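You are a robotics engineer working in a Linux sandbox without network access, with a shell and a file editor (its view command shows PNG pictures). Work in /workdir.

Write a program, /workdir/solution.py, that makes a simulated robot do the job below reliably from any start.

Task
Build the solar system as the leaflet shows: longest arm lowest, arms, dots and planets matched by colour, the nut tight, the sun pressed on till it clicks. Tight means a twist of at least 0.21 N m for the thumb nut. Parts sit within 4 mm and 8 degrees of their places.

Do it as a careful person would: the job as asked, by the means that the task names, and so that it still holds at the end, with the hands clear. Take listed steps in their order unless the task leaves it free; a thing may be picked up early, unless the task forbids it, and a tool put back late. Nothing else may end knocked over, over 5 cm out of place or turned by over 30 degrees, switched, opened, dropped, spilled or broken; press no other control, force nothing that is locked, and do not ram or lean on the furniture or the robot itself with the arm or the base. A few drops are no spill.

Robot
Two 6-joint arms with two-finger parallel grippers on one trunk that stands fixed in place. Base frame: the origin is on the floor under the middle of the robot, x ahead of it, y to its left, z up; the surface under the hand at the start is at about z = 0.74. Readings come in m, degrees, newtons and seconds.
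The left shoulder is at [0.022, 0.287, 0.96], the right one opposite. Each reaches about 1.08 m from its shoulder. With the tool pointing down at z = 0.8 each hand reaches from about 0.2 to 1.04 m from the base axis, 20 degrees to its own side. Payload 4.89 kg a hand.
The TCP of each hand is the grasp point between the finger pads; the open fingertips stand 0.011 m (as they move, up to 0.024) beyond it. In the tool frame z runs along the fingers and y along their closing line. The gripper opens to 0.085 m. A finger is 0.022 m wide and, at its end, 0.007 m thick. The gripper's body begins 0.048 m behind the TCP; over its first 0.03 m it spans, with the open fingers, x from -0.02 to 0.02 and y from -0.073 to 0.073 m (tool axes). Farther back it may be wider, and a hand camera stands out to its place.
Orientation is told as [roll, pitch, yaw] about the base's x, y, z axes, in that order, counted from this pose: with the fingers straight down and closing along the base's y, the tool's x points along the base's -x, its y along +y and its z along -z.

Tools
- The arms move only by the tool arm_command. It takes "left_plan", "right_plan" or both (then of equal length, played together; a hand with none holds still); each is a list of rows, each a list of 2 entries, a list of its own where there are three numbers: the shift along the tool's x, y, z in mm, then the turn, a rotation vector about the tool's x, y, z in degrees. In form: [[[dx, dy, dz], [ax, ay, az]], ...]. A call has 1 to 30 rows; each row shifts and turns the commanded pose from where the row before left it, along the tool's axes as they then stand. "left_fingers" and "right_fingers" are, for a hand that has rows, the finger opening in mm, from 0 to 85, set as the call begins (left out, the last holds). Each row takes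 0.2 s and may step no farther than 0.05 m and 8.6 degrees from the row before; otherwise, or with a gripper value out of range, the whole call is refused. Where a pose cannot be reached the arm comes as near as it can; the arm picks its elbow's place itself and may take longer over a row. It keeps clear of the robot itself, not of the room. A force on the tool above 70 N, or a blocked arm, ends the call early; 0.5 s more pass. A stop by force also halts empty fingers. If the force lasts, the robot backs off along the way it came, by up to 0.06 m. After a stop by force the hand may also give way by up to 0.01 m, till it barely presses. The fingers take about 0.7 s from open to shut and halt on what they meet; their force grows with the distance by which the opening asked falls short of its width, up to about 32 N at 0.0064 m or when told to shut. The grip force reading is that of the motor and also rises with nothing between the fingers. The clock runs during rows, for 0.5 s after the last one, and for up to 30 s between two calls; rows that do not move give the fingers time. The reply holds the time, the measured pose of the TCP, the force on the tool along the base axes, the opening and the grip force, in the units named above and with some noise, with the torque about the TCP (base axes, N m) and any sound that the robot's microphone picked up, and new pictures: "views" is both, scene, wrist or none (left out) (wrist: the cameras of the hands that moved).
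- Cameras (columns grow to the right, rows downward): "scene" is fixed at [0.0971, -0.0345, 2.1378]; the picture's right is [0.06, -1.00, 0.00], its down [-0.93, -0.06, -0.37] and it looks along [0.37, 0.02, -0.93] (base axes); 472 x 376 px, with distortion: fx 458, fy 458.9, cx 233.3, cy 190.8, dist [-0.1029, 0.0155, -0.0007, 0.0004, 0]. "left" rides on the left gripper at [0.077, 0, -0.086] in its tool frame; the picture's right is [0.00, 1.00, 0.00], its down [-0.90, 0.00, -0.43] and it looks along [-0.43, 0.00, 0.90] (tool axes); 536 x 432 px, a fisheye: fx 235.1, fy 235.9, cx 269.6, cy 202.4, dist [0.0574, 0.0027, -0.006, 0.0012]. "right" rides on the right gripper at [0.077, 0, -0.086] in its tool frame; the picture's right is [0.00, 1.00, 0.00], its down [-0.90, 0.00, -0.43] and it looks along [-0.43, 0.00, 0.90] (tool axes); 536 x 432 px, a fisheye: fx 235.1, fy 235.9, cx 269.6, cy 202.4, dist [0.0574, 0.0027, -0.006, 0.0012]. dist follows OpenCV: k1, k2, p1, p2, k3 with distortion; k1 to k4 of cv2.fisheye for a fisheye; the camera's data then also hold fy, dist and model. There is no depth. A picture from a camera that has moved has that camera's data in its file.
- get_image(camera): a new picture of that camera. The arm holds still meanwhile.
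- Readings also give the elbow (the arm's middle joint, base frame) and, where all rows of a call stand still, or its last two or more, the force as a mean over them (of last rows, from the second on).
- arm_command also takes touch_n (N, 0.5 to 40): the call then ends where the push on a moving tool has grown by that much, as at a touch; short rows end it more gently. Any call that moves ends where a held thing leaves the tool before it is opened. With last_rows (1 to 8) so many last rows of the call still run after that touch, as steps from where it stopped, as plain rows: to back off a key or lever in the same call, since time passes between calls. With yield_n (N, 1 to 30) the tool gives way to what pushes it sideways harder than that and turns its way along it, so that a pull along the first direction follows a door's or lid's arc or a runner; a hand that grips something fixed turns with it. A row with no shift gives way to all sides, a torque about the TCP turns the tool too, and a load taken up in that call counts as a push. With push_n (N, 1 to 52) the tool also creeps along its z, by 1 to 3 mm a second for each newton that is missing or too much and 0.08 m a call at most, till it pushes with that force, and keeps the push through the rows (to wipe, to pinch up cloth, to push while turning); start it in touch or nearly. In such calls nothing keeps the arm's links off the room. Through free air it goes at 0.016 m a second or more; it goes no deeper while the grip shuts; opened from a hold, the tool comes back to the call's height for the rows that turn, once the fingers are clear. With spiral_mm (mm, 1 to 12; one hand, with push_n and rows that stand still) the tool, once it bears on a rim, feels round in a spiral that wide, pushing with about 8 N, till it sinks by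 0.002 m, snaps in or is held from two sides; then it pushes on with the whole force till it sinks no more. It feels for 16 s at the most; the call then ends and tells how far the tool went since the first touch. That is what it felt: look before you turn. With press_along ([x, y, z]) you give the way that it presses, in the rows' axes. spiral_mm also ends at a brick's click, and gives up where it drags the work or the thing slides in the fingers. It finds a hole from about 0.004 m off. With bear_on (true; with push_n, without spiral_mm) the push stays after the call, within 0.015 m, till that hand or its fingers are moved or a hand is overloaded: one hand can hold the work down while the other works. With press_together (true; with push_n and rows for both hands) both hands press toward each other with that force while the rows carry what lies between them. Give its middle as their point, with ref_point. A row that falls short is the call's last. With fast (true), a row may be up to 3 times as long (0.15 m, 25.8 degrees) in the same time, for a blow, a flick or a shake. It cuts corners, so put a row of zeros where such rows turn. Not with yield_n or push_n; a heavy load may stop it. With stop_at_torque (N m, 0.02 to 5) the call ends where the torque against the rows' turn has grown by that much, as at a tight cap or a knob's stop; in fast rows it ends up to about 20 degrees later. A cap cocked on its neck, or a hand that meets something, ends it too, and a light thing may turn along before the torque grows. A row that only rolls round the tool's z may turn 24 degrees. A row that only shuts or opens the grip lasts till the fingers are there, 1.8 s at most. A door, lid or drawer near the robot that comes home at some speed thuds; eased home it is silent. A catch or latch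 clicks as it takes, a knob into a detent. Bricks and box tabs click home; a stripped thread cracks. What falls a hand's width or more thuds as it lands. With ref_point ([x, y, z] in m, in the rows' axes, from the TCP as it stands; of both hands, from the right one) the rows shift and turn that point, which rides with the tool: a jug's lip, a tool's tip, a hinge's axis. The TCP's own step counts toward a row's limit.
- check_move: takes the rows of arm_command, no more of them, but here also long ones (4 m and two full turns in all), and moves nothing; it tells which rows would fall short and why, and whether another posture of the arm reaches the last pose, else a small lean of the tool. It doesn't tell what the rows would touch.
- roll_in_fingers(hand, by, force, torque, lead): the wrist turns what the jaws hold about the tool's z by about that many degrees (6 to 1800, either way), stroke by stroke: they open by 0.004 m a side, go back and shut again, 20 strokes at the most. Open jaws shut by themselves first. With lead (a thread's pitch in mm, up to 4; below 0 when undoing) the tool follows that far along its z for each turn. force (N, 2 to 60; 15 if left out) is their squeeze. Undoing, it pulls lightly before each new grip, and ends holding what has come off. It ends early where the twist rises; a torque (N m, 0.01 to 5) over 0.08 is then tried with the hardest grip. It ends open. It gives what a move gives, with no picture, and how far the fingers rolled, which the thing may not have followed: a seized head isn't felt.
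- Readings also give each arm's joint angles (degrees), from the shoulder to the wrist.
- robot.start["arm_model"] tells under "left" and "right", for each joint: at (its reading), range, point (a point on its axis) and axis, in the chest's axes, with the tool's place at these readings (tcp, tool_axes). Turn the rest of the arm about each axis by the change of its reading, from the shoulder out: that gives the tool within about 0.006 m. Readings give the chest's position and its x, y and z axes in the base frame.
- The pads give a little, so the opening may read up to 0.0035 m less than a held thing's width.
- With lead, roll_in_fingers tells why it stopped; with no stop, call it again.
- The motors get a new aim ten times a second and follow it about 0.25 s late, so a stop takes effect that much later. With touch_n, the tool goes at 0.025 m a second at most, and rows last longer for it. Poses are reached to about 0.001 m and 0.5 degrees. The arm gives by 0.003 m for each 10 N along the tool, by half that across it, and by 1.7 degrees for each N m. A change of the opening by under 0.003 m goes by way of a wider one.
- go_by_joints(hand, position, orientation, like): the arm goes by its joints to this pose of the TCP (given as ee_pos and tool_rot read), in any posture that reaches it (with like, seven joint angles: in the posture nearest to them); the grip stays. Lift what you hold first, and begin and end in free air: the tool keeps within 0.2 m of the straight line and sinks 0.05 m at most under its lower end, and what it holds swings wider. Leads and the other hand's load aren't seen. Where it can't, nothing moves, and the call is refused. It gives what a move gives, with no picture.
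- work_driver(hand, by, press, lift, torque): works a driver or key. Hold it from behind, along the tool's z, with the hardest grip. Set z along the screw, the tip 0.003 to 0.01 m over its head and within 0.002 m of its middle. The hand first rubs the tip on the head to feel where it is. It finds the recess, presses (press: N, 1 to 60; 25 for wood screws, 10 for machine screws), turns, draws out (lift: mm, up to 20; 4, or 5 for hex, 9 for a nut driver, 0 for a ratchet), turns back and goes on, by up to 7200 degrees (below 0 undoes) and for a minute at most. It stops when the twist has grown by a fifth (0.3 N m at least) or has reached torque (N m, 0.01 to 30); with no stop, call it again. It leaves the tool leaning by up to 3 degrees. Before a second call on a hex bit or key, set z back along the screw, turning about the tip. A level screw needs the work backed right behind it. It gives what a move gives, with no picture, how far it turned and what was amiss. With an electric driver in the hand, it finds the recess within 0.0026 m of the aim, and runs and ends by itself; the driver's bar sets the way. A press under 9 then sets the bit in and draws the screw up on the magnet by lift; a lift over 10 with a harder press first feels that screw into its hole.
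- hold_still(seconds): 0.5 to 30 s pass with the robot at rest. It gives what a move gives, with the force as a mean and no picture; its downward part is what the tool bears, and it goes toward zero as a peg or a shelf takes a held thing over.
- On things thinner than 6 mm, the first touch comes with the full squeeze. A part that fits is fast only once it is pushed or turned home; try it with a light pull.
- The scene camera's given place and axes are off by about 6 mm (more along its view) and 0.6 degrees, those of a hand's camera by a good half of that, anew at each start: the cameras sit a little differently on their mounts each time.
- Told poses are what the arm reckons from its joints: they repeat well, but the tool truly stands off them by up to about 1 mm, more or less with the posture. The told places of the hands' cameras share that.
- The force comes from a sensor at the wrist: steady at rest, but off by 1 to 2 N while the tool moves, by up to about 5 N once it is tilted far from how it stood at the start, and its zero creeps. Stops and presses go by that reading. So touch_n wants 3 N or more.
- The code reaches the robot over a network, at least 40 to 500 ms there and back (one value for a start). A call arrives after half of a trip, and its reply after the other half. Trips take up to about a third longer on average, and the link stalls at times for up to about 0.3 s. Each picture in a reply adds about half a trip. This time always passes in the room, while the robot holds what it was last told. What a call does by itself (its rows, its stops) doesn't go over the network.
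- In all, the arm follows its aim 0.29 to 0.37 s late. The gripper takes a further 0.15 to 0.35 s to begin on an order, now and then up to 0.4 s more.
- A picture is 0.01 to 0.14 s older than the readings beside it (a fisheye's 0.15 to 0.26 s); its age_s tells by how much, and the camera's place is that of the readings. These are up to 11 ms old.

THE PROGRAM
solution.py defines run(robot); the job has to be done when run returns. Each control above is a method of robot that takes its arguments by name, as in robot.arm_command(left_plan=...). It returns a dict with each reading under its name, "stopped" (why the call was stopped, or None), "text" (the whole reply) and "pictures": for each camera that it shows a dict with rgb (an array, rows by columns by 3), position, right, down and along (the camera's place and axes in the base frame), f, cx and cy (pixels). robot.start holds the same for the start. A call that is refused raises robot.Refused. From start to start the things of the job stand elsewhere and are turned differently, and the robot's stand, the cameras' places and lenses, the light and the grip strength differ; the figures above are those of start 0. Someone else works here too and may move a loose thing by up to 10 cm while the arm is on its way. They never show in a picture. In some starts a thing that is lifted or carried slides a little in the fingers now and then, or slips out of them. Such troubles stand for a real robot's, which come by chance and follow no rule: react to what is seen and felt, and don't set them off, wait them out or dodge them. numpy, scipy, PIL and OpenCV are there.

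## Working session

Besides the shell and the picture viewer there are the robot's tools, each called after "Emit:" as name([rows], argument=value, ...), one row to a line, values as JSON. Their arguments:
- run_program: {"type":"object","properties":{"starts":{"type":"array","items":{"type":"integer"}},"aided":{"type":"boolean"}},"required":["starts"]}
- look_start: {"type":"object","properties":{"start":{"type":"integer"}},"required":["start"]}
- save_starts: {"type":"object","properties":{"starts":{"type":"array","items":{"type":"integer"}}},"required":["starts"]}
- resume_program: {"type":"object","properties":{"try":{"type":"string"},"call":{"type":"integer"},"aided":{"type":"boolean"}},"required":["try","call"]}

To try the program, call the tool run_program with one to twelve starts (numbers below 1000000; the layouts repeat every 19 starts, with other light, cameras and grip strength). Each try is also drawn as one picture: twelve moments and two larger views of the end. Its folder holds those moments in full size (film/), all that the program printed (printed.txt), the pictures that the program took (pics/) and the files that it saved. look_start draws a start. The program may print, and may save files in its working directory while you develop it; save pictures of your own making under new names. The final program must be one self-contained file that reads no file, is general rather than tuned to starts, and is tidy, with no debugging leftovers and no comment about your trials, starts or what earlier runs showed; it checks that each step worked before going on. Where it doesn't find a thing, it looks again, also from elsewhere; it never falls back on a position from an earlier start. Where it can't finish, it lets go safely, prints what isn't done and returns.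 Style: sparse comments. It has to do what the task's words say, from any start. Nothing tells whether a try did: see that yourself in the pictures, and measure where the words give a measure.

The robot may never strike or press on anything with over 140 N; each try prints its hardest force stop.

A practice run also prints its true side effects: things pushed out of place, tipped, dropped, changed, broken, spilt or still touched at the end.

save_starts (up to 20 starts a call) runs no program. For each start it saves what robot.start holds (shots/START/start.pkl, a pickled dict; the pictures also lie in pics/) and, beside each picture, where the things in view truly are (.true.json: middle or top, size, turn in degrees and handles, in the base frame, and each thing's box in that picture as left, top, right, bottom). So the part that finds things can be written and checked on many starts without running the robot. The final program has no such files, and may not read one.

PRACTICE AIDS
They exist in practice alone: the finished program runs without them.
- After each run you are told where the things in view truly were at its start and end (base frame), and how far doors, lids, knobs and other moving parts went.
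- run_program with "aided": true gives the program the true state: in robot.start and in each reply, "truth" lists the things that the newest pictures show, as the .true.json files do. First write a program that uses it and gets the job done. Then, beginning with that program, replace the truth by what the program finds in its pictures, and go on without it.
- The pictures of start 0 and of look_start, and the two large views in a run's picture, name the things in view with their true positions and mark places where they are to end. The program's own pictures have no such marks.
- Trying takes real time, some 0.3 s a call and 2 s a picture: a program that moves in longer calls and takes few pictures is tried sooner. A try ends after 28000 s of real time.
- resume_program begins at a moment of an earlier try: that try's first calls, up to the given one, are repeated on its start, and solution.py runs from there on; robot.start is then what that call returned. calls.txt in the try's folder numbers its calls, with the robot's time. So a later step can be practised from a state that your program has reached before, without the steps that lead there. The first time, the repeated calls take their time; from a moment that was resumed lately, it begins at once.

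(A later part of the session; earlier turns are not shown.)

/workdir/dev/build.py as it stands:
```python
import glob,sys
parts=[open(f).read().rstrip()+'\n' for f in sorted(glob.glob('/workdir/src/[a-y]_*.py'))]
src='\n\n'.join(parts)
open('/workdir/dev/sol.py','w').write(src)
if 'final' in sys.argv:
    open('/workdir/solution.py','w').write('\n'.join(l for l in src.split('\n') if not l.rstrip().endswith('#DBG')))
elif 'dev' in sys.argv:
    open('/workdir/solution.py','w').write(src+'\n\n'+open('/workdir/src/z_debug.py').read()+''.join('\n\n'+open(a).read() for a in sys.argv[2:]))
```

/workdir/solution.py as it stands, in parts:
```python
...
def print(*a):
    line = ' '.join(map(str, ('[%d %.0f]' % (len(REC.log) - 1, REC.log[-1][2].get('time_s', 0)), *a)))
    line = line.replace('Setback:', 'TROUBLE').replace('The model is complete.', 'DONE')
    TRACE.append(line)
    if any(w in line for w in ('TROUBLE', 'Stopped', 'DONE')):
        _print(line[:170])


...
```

Emit:
run_program(starts=[186,171,177,183], aided=true)

```text
start 186: the program ran to its end; ended at 1923 s after 760 calls; force stops 0; side effects: none; picture: runs/022_start186/film.png
truly, at the start (base frame, m): solar system base middle [0.549, -0.003, 0.818], turned 172.0 degrees; purple planet arm middle [0.503, 0.313, 0.806], turned 93.0 degrees; model neptune middle [0.574, -0.469, 0.755], turned -132.0 degrees; teal planet arm middle [0.427, 0.368, 0.8], turned 103.0 degrees; model uranus middle [0.676, -0.191, 0.755], turned 103.0 degrees; yellow planet arm middle [0.728, 0.237, 0.794], turned 50.0 degrees; model saturn middle [0.632, -0.365, 0.758], turned 127.0 degrees; planet ring middle [0.501, -0.401, 0.757], turned -106.0 degrees; orange planet arm middle [0.439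, 0.149, 0.788], turned -14.0 degrees; model jupiter middle [0.516, -0.136, 0.761], turned -88.0 degrees; red planet arm middle [0.565, 0.222, 0.782], turned 93.0 degrees; model mars middle [0.756, -0.138, 0.75], turned -173.0 degrees; blue planet arm middle [0.367, -0.269, 0.776], turned -92.0 degrees; model earth middle [0.433, -0.133, 0.752], turned 94.0 degrees; white planet arm middle [0.462, -0.241, 0.77], turned -113.0 degrees; model venus middle [0.506, -0.468, 0.752], turned -33.0 degrees
truly, at the end (base frame, m): solar system base middle [0.549, -0.003, 0.818], turned 172.0 degrees; purple planet arm middle [0.468, 0.006, 0.828], turned 173.0 degrees; model neptune middle [0.378, 0.017, 0.9], turned -87.0 degrees; teal planet arm middle [0.593, -0.061, 0.834], turned -53.0 degrees; model uranus middle [0.642, -0.125, 0.9], turned 36.0 degrees; yellow planet arm middle [0.557, 0.06, 0.84], turned 82.0 degrees; model saturn middle [0.567, 0.132, 0.903], turned 138.0 degrees; planet ring middle [0.567, 0.132, 0.902], turned -87.0 degrees; orange planet arm middle [0.506, -0.036, 0.846], turned -143.0 degrees; model jupiter middle [0.455, -0.075, 0.906], turned -58.0 degrees; red planet arm middle [0.594, -0.009, 0.852], turned -8.0 degrees; model mars middle [0.648, -0.016, 0.894], turned -86.0 degrees; blue planet arm middle [0.527, 0.027, 0.858], turned 127.0 degrees; model earth middle [0.499, 0.064, 0.896], turned 109.0 degrees; white planet arm middle [0.545, -0.032, 0.863], turned -98.0 degrees; model venus middle [0.539, -0.071, 0.896], turned 42.0 degrees
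[65 164] TROUBLE (made) base belief shifted purple arm [-0.04  0.04]
[67 169] TROUBLE the base is not seen at its place.
[188 463] TROUBLE (made) base belief shifted red arm [-0.04 -0.07]
[196 486] TROUBLE red arm does not find its seat.
[206 509] TROUBLE red arm does not find its seat.
[366 1048] TROUBLE (made) base belief shifted mars [-0.04 -0.04]
[370 1054] TROUBLE the base is not seen at its place.
[393 1100] TROUBLE mars slipped out of the fingers.
[695 1780] TROUBLE (made) base belief shifted ring [ 0.08 -0.01]
[697 1786] TROUBLE the base is not seen at its place.
[759 1918] DONE

start 171: the program ran to its end; ended at 2317 s after 895 calls; force stops 0; side effects: none; picture: runs/022_start171/film.png
truly, at the start (base frame, m): solar system base middle [0.715, 0.05, 0.818], turned -90.0 degrees; purple planet arm middle [0.704, 0.406, 0.806], turned 75.0 degrees; model neptune middle [0.674, -0.083, 0.755], turned -90.0 degrees; teal planet arm middle [0.551, 0.179, 0.8], turned -101.0 degrees; model uranus middle [0.526, 0.035, 0.755], turned -154.0 degrees; yellow planet arm middle [0.866, 0.326, 0.794], turned -24.0 degrees; model saturn middle [0.775, -0.171, 0.768], turned -72.0 degrees; planet ring middle [0.691, -0.361, 0.757], turned -54.0 degrees; orange planet arm middle [0.555, 0.361, 0.788], turned 101.0 degrees; model jupiter middle [0.798, -0.074, 0.761], turned 98.0 degrees; red planet arm middle [0.75, 0.2, 0.782], turned -141.0 degrees; model mars middle [0.704, -0.149, 0.75], turned -49.0 degrees; blue planet arm middle [0.552, -0.264, 0.776], turned -77.0 degrees; model earth middle [0.672, -0.459, 0.752], turned 130.0 degrees; white planet arm middle [0.643, -0.277, 0.77], turned 173.0 degrees; model venus middle [0.497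, -0.354, 0.752], turned -34.0 degrees
truly, at the end (base frame, m): solar system base middle [0.715, 0.05, 0.818], turned -90.0 degrees; purple planet arm middle [0.715, -0.031, 0.828], turned -90.0 degrees; model neptune middle [0.713, -0.121, 0.9], turned -95.0 degrees; teal planet arm middle [0.766, 0.101, 0.834], turned 45.0 degrees; model uranus middle [0.824, 0.159, 0.9], turned 71.0 degrees; yellow planet arm middle [0.652, 0.049, 0.84], turned -179.0 degrees; model saturn middle [0.579, 0.049, 0.903], turned -102.0 degrees; planet ring middle [0.58, 0.05, 0.902], turned -87.0 degrees; orange planet arm middle [0.754, 0.012, 0.846], turned -45.0 degrees; model jupiter middle [0.798, -0.033, 0.906], turned 97.0 degrees; red planet arm middle [0.715, 0.096, 0.852], turned 90.0 degrees; model mars middle [0.715, 0.15, 0.894], turned -169.0 degrees; blue planet arm middle [0.689, 0.024, 0.858], turned -135.0 degrees; model earth middle [0.655, -0.009, 0.896], turned 145.0 degrees; white planet arm middle [0.744, 0.05, 0.863], turned 0.0 degrees; model venus middle [0.783, 0.049, 0.896], turned -19.0 degrees
[120 309] TROUBLE (made) base belief shifted teal arm [-0.04  0.01]
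[130 340] TROUBLE teal arm does not find its seat.
[141 368] TROUBLE teal arm does not find its seat.
[289 738] TROUBLE (made) base belief shifted blue arm [0.04 0.03]
[291 742] TROUBLE the base is not seen at its place.
[487 1368] TROUBLE mercury slipped out of the fingers.
[520 1433] TROUBLE mercury is not in sight.
[620 1676] TROUBLE mercury slipped out of the fingers.
[728 1925] TROUBLE (made) base belief shifted uranus [-0.05 -0.07]
[731 1935] TROUBLE the base is not seen at its place.
[827 2166] TROUBLE (made) base belief shifted ring [-0.07  0.02]
[829 2171] TROUBLE the base is not seen at its place.
[894 2311] DONE

start 177: the program ran to its end; ended at 1771 s after 691 calls; force stops 0; side effects: none; picture: runs/022_start177/film.png
truly, at the start (base frame, m): solar system base middle [0.591, 0.117, 0.818], turned 171.0 degrees; purple planet arm middle [0.635, 0.325, 0.806], turned 90.0 degrees; model neptune middle [0.625, -0.42, 0.755], turned 71.0 degrees; teal planet arm middle [0.497, 0.319, 0.8], turned 91.0 degrees; model uranus middle [0.555, -0.313, 0.755], turned 176.0 degrees; yellow planet arm middle [0.798, 0.087, 0.794], turned 52.0 degrees; model saturn middle [0.782, -0.466, 0.759], turned -76.0 degrees; planet ring middle [0.592, -0.368, 0.757], turned -103.0 degrees; orange planet arm middle [0.551, 0.298, 0.788], turned 95.0 degrees; model jupiter middle [0.789, -0.113, 0.761], turned 97.0 degrees; red planet arm middle [0.815, 0.258, 0.782], turned -132.0 degrees; model mars middle [0.87, -0.169, 0.75], turned -34.0 degrees; blue planet arm middle [0.488, -0.208, 0.776], turned -77.0 degrees; model earth middle [0.678, -0.212, 0.752], turned -154.0 degrees; white planet arm middle [0.611, -0.128, 0.77], turned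 0.0 degrees; model venus middle [0.648, -0.302, 0.752], turned 9.0 degrees
truly, at the end (base frame, m): solar system base middle [0.591, 0.117, 0.818], turned 171.0 degrees; purple planet arm middle [0.511, 0.129, 0.828], turned 171.0 degrees; model neptune middle [0.421, 0.143, 0.9], turned 145.0 degrees; teal planet arm middle [0.634, 0.059, 0.834], turned -53.0 degrees; model uranus middle [0.683, -0.006, 0.9], turned -154.0 degrees; yellow planet arm middle [0.6, 0.18, 0.84], turned 82.0 degrees; model saturn middle [0.61, 0.251, 0.903], turned 54.0 degrees; planet ring middle [0.609, 0.251, 0.902], turned -54.0 degrees; orange planet arm middle [0.548, 0.085, 0.846], turned -143.0 degrees; model jupiter middle [0.497, 0.046, 0.906], turned 43.0 degrees; red planet arm middle [0.636, 0.11, 0.852], turned -8.0 degrees; model mars middle [0.689, 0.103, 0.894], turned -19.0 degrees; blue planet arm middle [0.569, 0.147, 0.858], turned 126.0 degrees; model earth middle [0.541, 0.184, 0.896], turned -124.0 degrees; white planet arm middle [0.587, 0.088, 0.863], turned -98.0 degrees; model venus middle [0.581, 0.05, 0.896], turned 17.0 degrees
[86 214] TROUBLE (made) base belief shifted teal arm [-0.05 -0.02]
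[121 301] TROUBLE the base is not seen at its place.
[294 714] TROUBLE (made) base belief shifted nut [-0.01 -0.08]
[296 718] TROUBLE the base is not seen at its place.
[317 759] TROUBLE nut slipped out of the fingers.
[521 1390] TROUBLE (made) base belief shifted jupiter [-0.03 -0.04]
[523 1395] TROUBLE the base is not seen at its place.
[544 1433] TROUBLE jupiter slipped out of the fingers.
[639 1654] TROUBLE (made) base belief shifted sun [-0.05 -0.  ]
[641 1659] TROUBLE the base is not seen at its place.
[690 1765] DONE

start 183: the program ran to its end; ended at 1894 s after 717 calls; force stops 0; side effects: none; picture: runs/022_start183/film.png
truly, at the start (base frame, m): solar system base middle [0.681, 0.032, 0.818], turned 94.0 degrees; purple planet arm middle [0.627, 0.411, 0.806], turned 95.0 degrees; model neptune middle [0.843, -0.008, 0.755], turned -17.0 degrees; teal planet arm middle [0.49, 0.4, 0.8], turned 73.0 degrees; model uranus middle [0.833, 0.106, 0.755], turned -30.0 degrees; yellow planet arm middle [0.85, 0.316, 0.794], turned 156.0 degrees; model saturn middle [0.828, -0.122, 0.758], turned -14.0 degrees; planet ring middle [0.555, -0.348, 0.757], turned -93.0 degrees; orange planet arm middle [0.569, 0.342, 0.788], turned 86.0 degrees; model jupiter middle [0.592, -0.441, 0.761], turned -50.0 degrees; red planet arm middle [0.63, 0.18, 0.782], turned -151.0 degrees; model mars middle [0.767, -0.393, 0.76], turned 25.0 degrees; blue planet arm middle [0.626, -0.146, 0.776], turned 81.0 degrees; model earth middle [0.557, -0.28, 0.752], turned 108.0 degrees; white planet arm middle [0.491, -0.208, 0.77], turned -90.0 degrees; model venus middle [0.848, -0.345, 0.752], turned 45.0 degrees
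truly, at the end (base frame, m): solar system base middle [0.681, 0.032, 0.818], turned 94.0 degrees; purple planet arm middle [0.675, 0.113, 0.828], turned 94.0 degrees; model neptune middle [0.669, 0.204, 0.9], turned -2.0 degrees; teal planet arm middle [0.633, -0.023, 0.834], turned -131.0 degrees; model uranus middle [0.58, -0.084, 0.9], turned -75.0 degrees; yellow planet arm middle [0.744, 0.037, 0.84], turned 4.0 degrees; model saturn middle [0.816, 0.042, 0.903], turned -33.0 degrees; planet ring middle [0.815, 0.042, 0.902], turned 144.0 degrees; orange planet arm middle [0.64, 0.067, 0.846], turned 139.0 degrees; model jupiter middle [0.592, 0.109, 0.906], turned -20.0 degrees; red planet arm middle [0.684, -0.013, 0.852], turned -85.0 degrees; model mars middle [0.689, -0.067, 0.894], turned 70.0 degrees; blue planet arm middle [0.705, 0.06, 0.858], turned 49.0 degrees; model earth middle [0.735, 0.095, 0.896], turned 48.0 degrees; white planet arm middle [0.652, 0.03, 0.863], turned -176.0 degrees; model venus middle [0.613, 0.028, 0.896], turned 45.0 degrees
[101 264] TROUBLE (made) base belief shifted teal arm [-0.07 -0.04]
[153 388] TROUBLE teal arm does not find its seat.
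[172 425] TROUBLE teal arm does not find its seat.
[364 903] TROUBLE (made) base belief shifted nut [0.01 0.04]
[370 920] TROUBLE nut does not find its seat.
[378 938] TROUBLE nut does not find its seat.
[534 1453] TROUBLE (made) base belief shifted neptune [-0.06  0.06]
[536 1458] TROUBLE the base is not seen at its place.
[665 1776] TROUBLE (made) base belief shifted sun [-0.02 -0.04]
[667 1780] TROUBLE the base is not seen at its place.
[716 1887] DONE
```

```bash
cd /workdir && python3 dev/build.py final && wc solution.py && awk 'length>120' solution.py | head; grep -n "DBG\|print(\|open(\|pickle\|truth" solution.py; python3 -m pyflakes solution.py 2>/dev/null; diff <(cat tmp/final_020.py) solution.py | wc -l
```

```text
 2003 12315 98736 solution.py
1975:                print('Setback: %s.' % trouble)
1999:        print('The model is complete.')
2001:        print('Stopped: %s. Not done: %s.' % (trouble, ', '.join(p.name for p in job.parts if not p.mounted)))
109
```

```bash
cd /workdir && cp solution.py tmp/final_023.py && diff tmp/final_020.py solution.py; python3 -c "
for s in [4001,4002,4003,4004,4005,4006,4007,4008,4009,4010,4011,4012]: print(s, s%19, end='; ')
print()
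for s in [2017,3405,51234,777,90210,12345]: print(s, s%19, end='; ')"
```

```text
43a44,47
> class Miss(Trouble):
>     """A part did not find its seat."""
> 
> 
1225c1229
<         for shift in (1, 4):
---
>         for shift, least in [(1, 0.5), (4, 0.5)] + [(1, 0.32)] * (thing.colour == 'grey'):
1227c1231
<             if share > 0.5:
---
>             if share > least:
1238a1243,1247
>     def base_gone(self, view):
>         """Whether a picture shows the places of some dots, and no dots there."""
>         points = edge_points(self.base, self.base.pose, view, self.over_dots())[0]
>         return len(points) > 12 and self.fit_base([view])[1] < 0.3
> 
1240,1249c1249,1255
<         """Brings the pose of the base up to date. Returns how far it has moved."""
<         before = self.base.pose
<         for _ in range(2):
<             pose, share = self.fit_base(views)
<             if share > 0.5:
<                 self.place_base(pose)
<                 distance, turned = apart(before, pose)
<                 return distance + turned * MM
<             self.find_base(views[-1:])
<         raise Trouble('the base is not clearly seen')
---
>         """Brings the pose of the base up to date. Returns how far it has moved, infinite if it is not seen."""
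>         pose, share = self.fit_base(views)
>         if share < 0.5:
>             return math.inf
>         distance, turned = apart(self.base.pose, pose)
>         self.place_base(pose)
>         return distance + turned * MM
1754c1760,1761
<         hand.lower(shifted(place.pose, -0.5 * MM * Z), 4, 2 * MM)
---
>         if hand.lower(shifted(place.pose, -0.5 * MM * Z), 4, 2 * MM) > 0.012 and hand.failures < 3:
>             raise Trouble('%s met something above the table' % thing.name)
1762,1764c1769,1770
<         shown = view.shows(dots) & ~hidden(dots, view.eye, view.load)
<         if shown.sum() > 3:
<             if self.follow_base([view]) > 3 * MM:
---
>         if (view.shows(dots) & ~hidden(dots, view.eye, view.load)).sum() > 3:
>             if 3 * MM < self.follow_base([view]) < math.inf:
1767,1768d1772
<         elif (shown & ~hidden(dots, view.eye, self.over_dots())).any() and self.fit_base([view])[1] < 0.3:
<             raise Trouble('the base is not seen at its place')
1787a1792,1793
>             if not hand.failures and self.base_gone(views[-1]):
>                 raise Trouble('the base is not seen at its place')
1845c1851,1854
<         if self.follow_base([hand.look()]) > 2 * MM:
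---
>         moved = self.follow_base([hand.look()])
>         if moved == math.inf:
>             raise Trouble('the base is not seen at its place')
>         if moved > 2 * MM:
1874c1883,1884
<         self.follow_base(views)
---
>         if self.follow_base(views) == math.inf:
>             self.find_base(views)
1887c1897,1898
<         if part.kind == 'nut' or not self.seated(part, [hand.look()]):
---
>         view = hand.look()
>         if part.kind == 'nut' or self.base_gone(view) or not self.seated(part, [view]):
1910c1921
<             raise Trouble('%s does not find its seat' % part.name)
---
>             raise Miss('%s does not find its seat' % part.name)
1937c1948
<     def recover(self, part):
---
>     def recover(self, part, trouble):
1941c1952,1953
<         if self.area and not any(hand.held and hand.failures < 2 for hand in self.hands):
---
>         second_try = isinstance(trouble, Miss) and any(hand.held and hand.failures < 2 for hand in self.hands)
>         if self.area and not second_try:
1945c1957
<         steps, troubled = collections.Counter(), False
---
>         steps, setback = collections.Counter(), None
1948c1960
<             steps[part] += 4 if troubled else 1
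---
>             steps[part] += 4 if setback else 1
1952,1954c1964,1966
<                 if troubled:
<                     troubled = False
<                     self.recover(part)
---
>                 if setback:
>                     self.recover(part, setback)
>                     setback = None
1963c1975,1976
<                 troubled = True
---
>                 print('Setback: %s.' % trouble)
>                 setback = trouble
1985a1999
>         print('The model is complete.')
4001 11; 4002 12; 4003 13; 4004 14; 4005 15; 4006 16; 4007 17; 4008 18; 4009 0; 4010 1; 4011 2; 4012 3; 
2017 3; 3405 4; 51234 10; 777 17; 90210 17; 12345 14; 
```

Emit:
run_program(starts=[4001,4002,4003,4004,4005,4006])

```text
start 4001: the program ran to its end; ended at 1402 s after 557 calls; force stops 0; side effects: none; picture: runs/023_start4001/film.png
truly, at the start (base frame, m): solar system base middle [0.545, 0.066, 0.818], turned -84.0 degrees; purple planet arm middle [0.568, 0.465, 0.806], turned 99.0 degrees; model neptune middle [0.777, -0.191, 0.755], turned -15.0 degrees; teal planet arm middle [0.373, 0.454, 0.8], turned 83.0 degrees; model uranus middle [0.494, -0.231, 0.755], turned -7.0 degrees; yellow planet arm middle [0.712, 0.249, 0.794], turned 7.0 degrees; model saturn middle [0.54, -0.335, 0.772], turned -127.0 degrees; planet ring middle [0.538, -0.337, 0.757], turned -78.0 degrees; orange planet arm middle [0.477, 0.4, 0.788], turned -99.0 degrees; model jupiter middle [0.683, -0.397, 0.761], turned -175.0 degrees; red planet arm middle [0.46, 0.244, 0.782], turned 171.0 degrees; model mars middle [0.551, -0.407, 0.75], turned 46.0 degrees; blue planet arm middle [0.379, -0.018, 0.776], turned -70.0 degrees; model earth middle [0.768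, 0.083, 0.752], turned 20.0 degrees; white planet arm middle [0.514, -0.093, 0.77], turned -21.0 degrees; model venus middle [0.683, -0.037, 0.752], turned 70.0 degrees
truly, at the end (base frame, m): solar system base middle [0.545, 0.066, 0.818], turned -83.0 degrees; purple planet arm middle [0.554, -0.015, 0.828], turned -84.0 degrees; model neptune middle [0.564, -0.104, 0.9], turned -30.0 degrees; teal planet arm middle [0.589, 0.123, 0.834], turned 52.0 degrees; model uranus middle [0.64, 0.187, 0.9], turned 8.0 degrees; yellow planet arm middle [0.482, 0.058, 0.84], turned -173.0 degrees; model saturn middle [0.411, 0.049, 0.903], turned 129.0 degrees; planet ring middle [0.41, 0.049, 0.902], turned -76.0 degrees; orange planet arm middle [0.588, 0.032, 0.846], turned -38.0 degrees; model jupiter middle [0.637, -0.007, 0.906], turned -145.0 degrees; red planet arm middle [0.539, 0.111, 0.852], turned 97.0 degrees; model mars middle [0.532, 0.165, 0.894], turned 71.0 degrees; blue planet arm middle [0.522, 0.037, 0.858], turned -129.0 degrees; model earth middle [0.493, 0.001, 0.896], turned -10.0 degrees; white planet arm middle [0.574, 0.069, 0.863], turned 7.0 degrees; model venus middle [0.612, 0.074, 0.896], turned 40.0 degrees
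Setback: teal arm slipped out of the fingers.
Setback: white arm slipped out of the fingers.
The model is complete.

start 4002: the program ran to its end; ended at 1649 s after 585 calls; force stops 0; side effects: none; picture: runs/023_start4002/film.png
truly, at the start (base frame, m): solar system base middle [0.681, 0.032, 0.818], turned 94.0 degrees; purple planet arm middle [0.627, 0.411, 0.806], turned 95.0 degrees; model neptune middle [0.843, -0.008, 0.755], turned -17.0 degrees; teal planet arm middle [0.49, 0.4, 0.8], turned 73.0 degrees; model uranus middle [0.833, 0.106, 0.755], turned -30.0 degrees; yellow planet arm middle [0.85, 0.316, 0.794], turned 156.0 degrees; model saturn middle [0.828, -0.122, 0.758], turned -14.0 degrees; planet ring middle [0.555, -0.348, 0.757], turned -93.0 degrees; orange planet arm middle [0.569, 0.342, 0.788], turned 86.0 degrees; model jupiter middle [0.592, -0.441, 0.761], turned -50.0 degrees; red planet arm middle [0.63, 0.18, 0.782], turned -151.0 degrees; model mars middle [0.767, -0.393, 0.76], turned 25.0 degrees; blue planet arm middle [0.626, -0.146, 0.776], turned 81.0 degrees; model earth middle [0.557, -0.28, 0.752], turned 108.0 degrees; white planet arm middle [0.491, -0.208, 0.77], turned -90.0 degrees; model venus middle [0.848, -0.345, 0.752], turned 45.0 degrees
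truly, at the end (base frame, m): solar system base middle [0.681, 0.032, 0.818], turned 94.0 degrees; purple planet arm middle [0.675, 0.113, 0.828], turned 94.0 degrees; model neptune middle [0.669, 0.204, 0.9], turned -2.0 degrees; teal planet arm middle [0.634, -0.023, 0.834], turned -131.0 degrees; model uranus middle [0.581, -0.085, 0.9], turned -135.0 degrees; yellow planet arm middle [0.744, 0.037, 0.84], turned 4.0 degrees; model saturn middle [0.816, 0.042, 0.903], turned 108.0 degrees; planet ring middle [0.816, 0.042, 0.902], turned 73.0 degrees; orange planet arm middle [0.64, 0.067, 0.846], turned 139.0 degrees; model jupiter middle [0.592, 0.108, 0.906], turned -5.0 degrees; red planet arm middle [0.685, -0.013, 0.852], turned -85.0 degrees; model mars middle [0.689, -0.068, 0.894], turned 66.0 degrees; blue planet arm middle [0.705, 0.06, 0.858], turned 49.0 degrees; model earth middle [0.735, 0.095, 0.896], turned 48.0 degrees; white planet arm middle [0.652, 0.03, 0.863], turned -176.0 degrees; model venus middle [0.613, 0.028, 0.896], turned 44.0 degrees
Setback: white arm slipped out of the fingers.
Setback: saturn does not find its seat.
Setback: ring is not seen at its place.
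The model is complete.

start 4003: the program ran to its end; ended at 1802 s after 635 calls; force stops 0; side effects: none; picture: runs/023_start4003/film.png
truly, at the start (base frame, m): solar system base middle [0.715, 0.15, 0.818], turned -90.0 degrees; purple planet arm middle [0.72, 0.482, 0.806], turned 82.0 degrees; model neptune middle [0.883, -0.142, 0.765], turned 42.0 degrees; teal planet arm middle [0.545, 0.303, 0.8], turned 102.0 degrees; model uranus middle [0.583, 0.105, 0.755], turned 101.0 degrees; yellow planet arm middle [0.85, 0.413, 0.794], turned -123.0 degrees; model saturn middle [0.929, -0.257, 0.759], turned 161.0 degrees; planet ring middle [0.667, -0.276, 0.757], turned -63.0 degrees; orange planet arm middle [0.626, 0.404, 0.788], turned 94.0 degrees; model jupiter middle [0.662, 0.028, 0.761], turned -85.0 degrees; red planet arm middle [0.714, 0.307, 0.782], turned 51.0 degrees; model mars middle [0.688, -0.271, 0.769], turned -157.0 degrees; blue planet arm middle [0.542, -0.113, 0.776], turned -110.0 degrees; model earth middle [0.822, -0.01, 0.752], turned -8.0 degrees; white planet arm middle [0.7, -0.063, 0.77], turned -87.0 degrees; model venus middle [0.598, -0.297, 0.752], turned 2.0 degrees
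truly, at the end (base frame, m): solar system base middle [0.776, 0.179, 0.818], turned -89.0 degrees; purple planet arm middle [0.778, 0.098, 0.828], turned -89.0 degrees; model neptune middle [0.78, 0.008, 0.9], turned -177.0 degrees; teal planet arm middle [0.826, 0.232, 0.834], turned 46.0 degrees; model uranus middle [0.882, 0.29, 0.9], turned -64.0 degrees; yellow planet arm middle [0.712, 0.178, 0.84], turned -178.0 degrees; model saturn middle [0.64, 0.175, 0.903], turned -67.0 degrees; planet ring middle [0.641, 0.175, 0.902], turned -64.0 degrees; orange planet arm middle [0.815, 0.142, 0.846], turned -44.0 degrees; model jupiter middle [0.861, 0.098, 0.906], turned 156.0 degrees; red planet arm middle [0.775, 0.225, 0.852], turned 91.0 degrees; model mars middle [0.774, 0.279, 0.894], turned -157.0 degrees; blue planet arm middle [0.75, 0.152, 0.858], turned -134.0 degrees; model earth middle [0.718, 0.119, 0.896], turned -38.0 degrees; white planet arm middle [0.805, 0.18, 0.863], turned 2.0 degrees; model venus middle [0.844, 0.181, 0.896], turned 104.0 degrees
Setback: neptune slipped out of the fingers.
The model is complete.

start 4004: the program ran to its end; ended at 1891 s after 758 calls; force stops 0; side effects: none; picture: runs/023_start4004/film.png
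truly, at the start (base frame, m): solar system base middle [0.649, 0.088, 0.818], turned -58.0 degrees; purple planet arm middle [0.718, 0.358, 0.806], turned 95.0 degrees; model neptune middle [0.974, -0.189, 0.755], turned -124.0 degrees; teal planet arm middle [0.596, 0.337, 0.8], turned 96.0 degrees; model uranus middle [0.679, -0.163, 0.755], turned -6.0 degrees; yellow planet arm middle [0.921, 0.23, 0.794], turned -43.0 degrees; model saturn middle [0.879, -0.198, 0.758], turned 147.0 degrees; planet ring middle [0.764, -0.413, 0.757], turned -92.0 degrees; orange planet arm middle [0.665, 0.3, 0.788], turned 90.0 degrees; model jupiter middle [0.934, -0.105, 0.761], turned -164.0 degrees; red planet arm middle [0.792, 0.287, 0.782], turned 97.0 degrees; model mars middle [1.06, -0.355, 0.75], turned -96.0 degrees; blue planet arm middle [0.585, -0.213, 0.776], turned -103.0 degrees; model earth middle [0.706, -0.502, 0.752], turned 36.0 degrees; white planet arm middle [0.672, -0.279, 0.77], turned 120.0 degrees; model venus middle [0.77, -0.208, 0.752], turned 82.0 degrees
truly, at the end (base frame, m): solar system base middle [0.649, 0.088, 0.818], turned -57.0 degrees; purple planet arm middle [0.692, 0.019, 0.828], turned -58.0 degrees; model neptune middle [0.74, -0.057, 0.9], turned -93.0 degrees; teal planet arm middle [0.665, 0.159, 0.834], turned 77.0 degrees; model uranus middle [0.683, 0.238, 0.9], turned 39.0 degrees; yellow planet arm middle [0.596, 0.054, 0.84], turned -148.0 degrees; model saturn middle [0.535, 0.015, 0.903], turned 60.0 degrees; planet ring middle [0.534, 0.015, 0.902], turned -95.0 degrees; orange planet arm middle [0.702, 0.076, 0.846], turned -13.0 degrees; model jupiter middle [0.764, 0.062, 0.906], turned -150.0 degrees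; red planet arm middle [0.625, 0.126, 0.852], turned 122.0 degrees; model mars middle [0.596, 0.172, 0.894], turned 20.0 degrees; blue planet arm middle [0.641, 0.051, 0.858], turned -103.0 degrees; model earth middle [0.63, 0.006, 0.896], turned 51.0 degrees; white planet arm middle [0.674, 0.103, 0.863], turned 32.0 degrees; model venus middle [0.706, 0.123, 0.896], turned 82.0 degrees
Setback: orange arm slipped out of the fingers.
Setback: red arm slipped out of the fingers.
Setback: mars does not find its seat.
Setback: mars slipped out of the fingers.
Setback: mercury does not find its seat.
Setback: mercury does not find its seat.
The model is complete.

start 4005: the program ran to its end; ended at 1235 s after 457 calls; force stops 0; side effects: none; picture: runs/023_start4005/film.png
truly, at the start (base frame, m): solar system base middle [0.549, -0.003, 0.818], turned 172.0 degrees; purple planet arm middle [0.503, 0.313, 0.806], turned 93.0 degrees; model neptune middle [0.574, -0.469, 0.755], turned -132.0 degrees; teal planet arm middle [0.427, 0.368, 0.8], turned 103.0 degrees; model uranus middle [0.676, -0.191, 0.755], turned 103.0 degrees; yellow planet arm middle [0.728, 0.237, 0.794], turned 50.0 degrees; model saturn middle [0.632, -0.365, 0.758], turned 127.0 degrees; planet ring middle [0.501, -0.401, 0.757], turned -106.0 degrees; orange planet arm middle [0.439, 0.149, 0.788], turned -14.0 degrees; model jupiter middle [0.516, -0.136, 0.761], turned -88.0 degrees; red planet arm middle [0.565, 0.222, 0.782], turned 93.0 degrees; model mars middle [0.756, -0.138, 0.75], turned -173.0 degrees; blue planet arm middle [0.367, -0.269, 0.776], turned -92.0 degrees; model earth middle [0.433, -0.133, 0.752], turned 94.0 degrees; white planet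 arm middle [0.462, -0.241, 0.77], turned -113.0 degrees; model venus middle [0.506, -0.468, 0.752], turned -33.0 degrees
truly, at the end (base frame, m): solar system base middle [0.549, -0.003, 0.818], turned 172.0 degrees; purple planet arm middle [0.468, 0.008, 0.828], turned 172.0 degrees; model neptune middle [0.379, 0.02, 0.9], turned -87.0 degrees; teal planet arm middle [0.592, -0.061, 0.834], turned -53.0 degrees; model uranus middle [0.641, -0.126, 0.9], turned 28.0 degrees; yellow planet arm middle [0.557, 0.06, 0.84], turned 83.0 degrees; model saturn middle [0.567, 0.132, 0.903], turned -161.0 degrees; planet ring middle [0.567, 0.132, 0.902], turned -74.0 degrees; orange planet arm middle [0.506, -0.036, 0.846], turned -143.0 degrees; model jupiter middle [0.455, -0.075, 0.906], turned -58.0 degrees; red planet arm middle [0.594, -0.009, 0.852], turned -7.0 degrees; model mars middle [0.648, -0.016, 0.894], turned -173.0 degrees; blue planet arm middle [0.526, 0.027, 0.858], turned 127.0 degrees; model earth middle [0.498, 0.064, 0.896], turned 110.0 degrees; white planet arm middle [0.545, -0.032, 0.863], turned -98.0 degrees; model venus middle [0.539, -0.07, 0.896], turned 72.0 degrees
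The model is complete.

start 4006: the program ran to its end; ended at 1508 s after 511 calls; force stops 0; side effects: none; picture: runs/023_start4006/film.png
truly, at the start (base frame, m): solar system base middle [0.69, 0.214, 0.818], turned 115.0 degrees; purple planet arm middle [0.594, 0.49, 0.806], turned 86.0 degrees; model neptune middle [0.581, -0.332, 0.755], turned -101.0 degrees; teal planet arm middle [0.474, 0.224, 0.8], turned -19.0 degrees; model uranus middle [0.732, -0.286, 0.765], turned -46.0 degrees; yellow planet arm middle [0.774, 0.401, 0.794], turned -2.0 degrees; model saturn middle [0.522, -0.195, 0.758], turned -176.0 degrees; planet ring middle [0.543, -0.262, 0.757], turned -94.0 degrees; orange planet arm middle [0.504, 0.372, 0.788], turned -99.0 degrees; model jupiter middle [0.842, -0.113, 0.761], turned 40.0 degrees; red planet arm middle [0.652, 0.424, 0.782], turned 95.0 degrees; model mars middle [0.785, -0.165, 0.75], turned 43.0 degrees; blue planet arm middle [0.443, -0.152, 0.776], turned 115.0 degrees; model earth middle [0.529, 0.06, 0.752], turned 174.0 degrees; white planet arm middle [0.528, -0.107, 0.77], turned -81.0 degrees; model venus middle [0.613, -0.25, 0.752], turned 17.0 degrees
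truly, at the end (base frame, m): solar system base middle [0.69, 0.214, 0.818], turned 115.0 degrees; purple planet arm middle [0.656, 0.288, 0.828], turned 115.0 degrees; model neptune middle [0.618, 0.37, 0.9], turned -116.0 degrees; teal planet arm middle [0.666, 0.146, 0.834], turned -110.0 degrees; model uranus middle [0.638, 0.069, 0.9], turned -60.0 degrees; yellow planet arm middle [0.747, 0.241, 0.84], turned 25.0 degrees; model saturn middle [0.813, 0.271, 0.903], turned -131.0 degrees; planet ring middle [0.813, 0.271, 0.902], turned -136.0 degrees; orange planet arm middle [0.639, 0.232, 0.846], turned 160.0 degrees; model jupiter middle [0.579, 0.254, 0.906], turned -160.0 degrees; red planet arm middle [0.71, 0.173, 0.852], turned -65.0 degrees; model mars middle [0.733, 0.123, 0.894], turned 28.0 degrees; blue planet arm middle [0.703, 0.249, 0.858], turned 70.0 degrees; model earth middle [0.719, 0.292, 0.896], turned -172.0 degrees; white planet arm middle [0.663, 0.202, 0.863], turned -156.0 degrees; model venus middle [0.629, 0.186, 0.896], turned 64.0 degrees
The model is complete.
```

```bash
cd /workdir; cat dev/verify.py; python3 dev/verify.py 023; ls runs/023_start4003
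```

```text
"""verify.py run : nut/sun readings per start, and the last close pictures -> tmp/a.png"""
import sys,re; sys.path.insert(0,'/workdir/dev')
from PIL import Image
import glob,os,pickle,numpy as np
run=int(sys.argv[1]); rows=[]
for d in sorted(glob.glob('/workdir/runs/%03d_start*'%run)):
    pics=sorted(glob.glob(d+'/pics/*.png'),key=lambda p:int(os.path.basename(p).split('_')[0]))[-4:]
    rows.append([np.array(Image.open(p).convert('RGB').crop((120,62,420,342)).rotate(180)) for p in (pics[0],pics[2])])
    if os.path.exists(d+'/trace.txt'):
        L=open(d+'/trace.txt').read().split('\n')
        print(os.path.basename(d),[l[l.index(']')+2:][:150] for l in L if ' roll ' in l][-1:],[l[l.index(']')+2:][:70] for l in L if ' push ' in l][-1:])
t=[p for r in rows for p in r]; t+=[0*t[0]]*(-len(t)%4)
Image.fromarray(np.vstack([np.hstack(t[i:i+4]) for i in range(0,len(t),4)])).save('/workdir/tmp/a.png')
calls.txt
film
film.png
pics
printed.txt
solution.py
```

View /workdir/tmp/a.png

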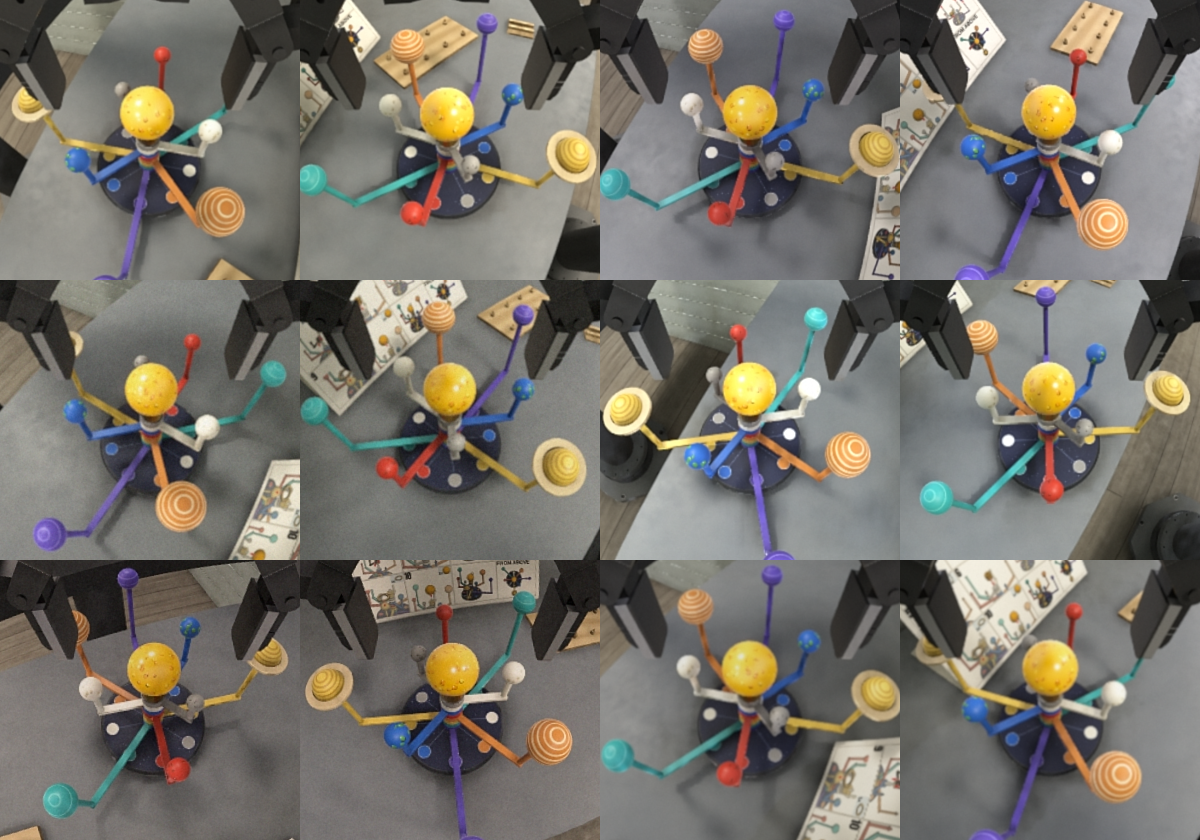

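```bash
cd /workdir && for s in 4001 4002 4003 4004 4005 4006; do echo == $s; grep -n "roll_in" runs/023_start$s/calls.txt | cut -c1-250; done; head -5 runs/023_start4003/calls.txt | cut -c1-200
```

```text
== 4001
339:339 838.8 s roll_in_fingers
340:340 902.1 s roll_in_fingers
341:341 936.7 s roll_in_fingers
== 4002
319:319 898.9 s roll_in_fingers
320:320 965.2 s roll_in_fingers
322:322 1003.6 s roll_in_fingers
== 4003
277:277 781.8 s roll_in_fingers
278:278 847.5 s roll_in_fingers
279:279 884.0 s roll_in_fingers
== 4004
384:384 987.2 s roll_in_fingers
385:385 1050.7 s roll_in_fingers
386:386 1085.7 s roll_in_fingers
== 4005
244:244 677.1 s roll_in_fingers
245:245 740.2 s roll_in_fingers
246:246 774.5 s roll_in_fingers
== 4006
240:240 695.5 s roll_in_fingers
241:241 761.6 s roll_in_fingers
242:242 798.1 s roll_in_fingers
1 3.4 s arm_command
2 5.6 s arm_command
3 6.6 s arm_command
4 8.9 s arm_command
5 9.9 s arm_command
```

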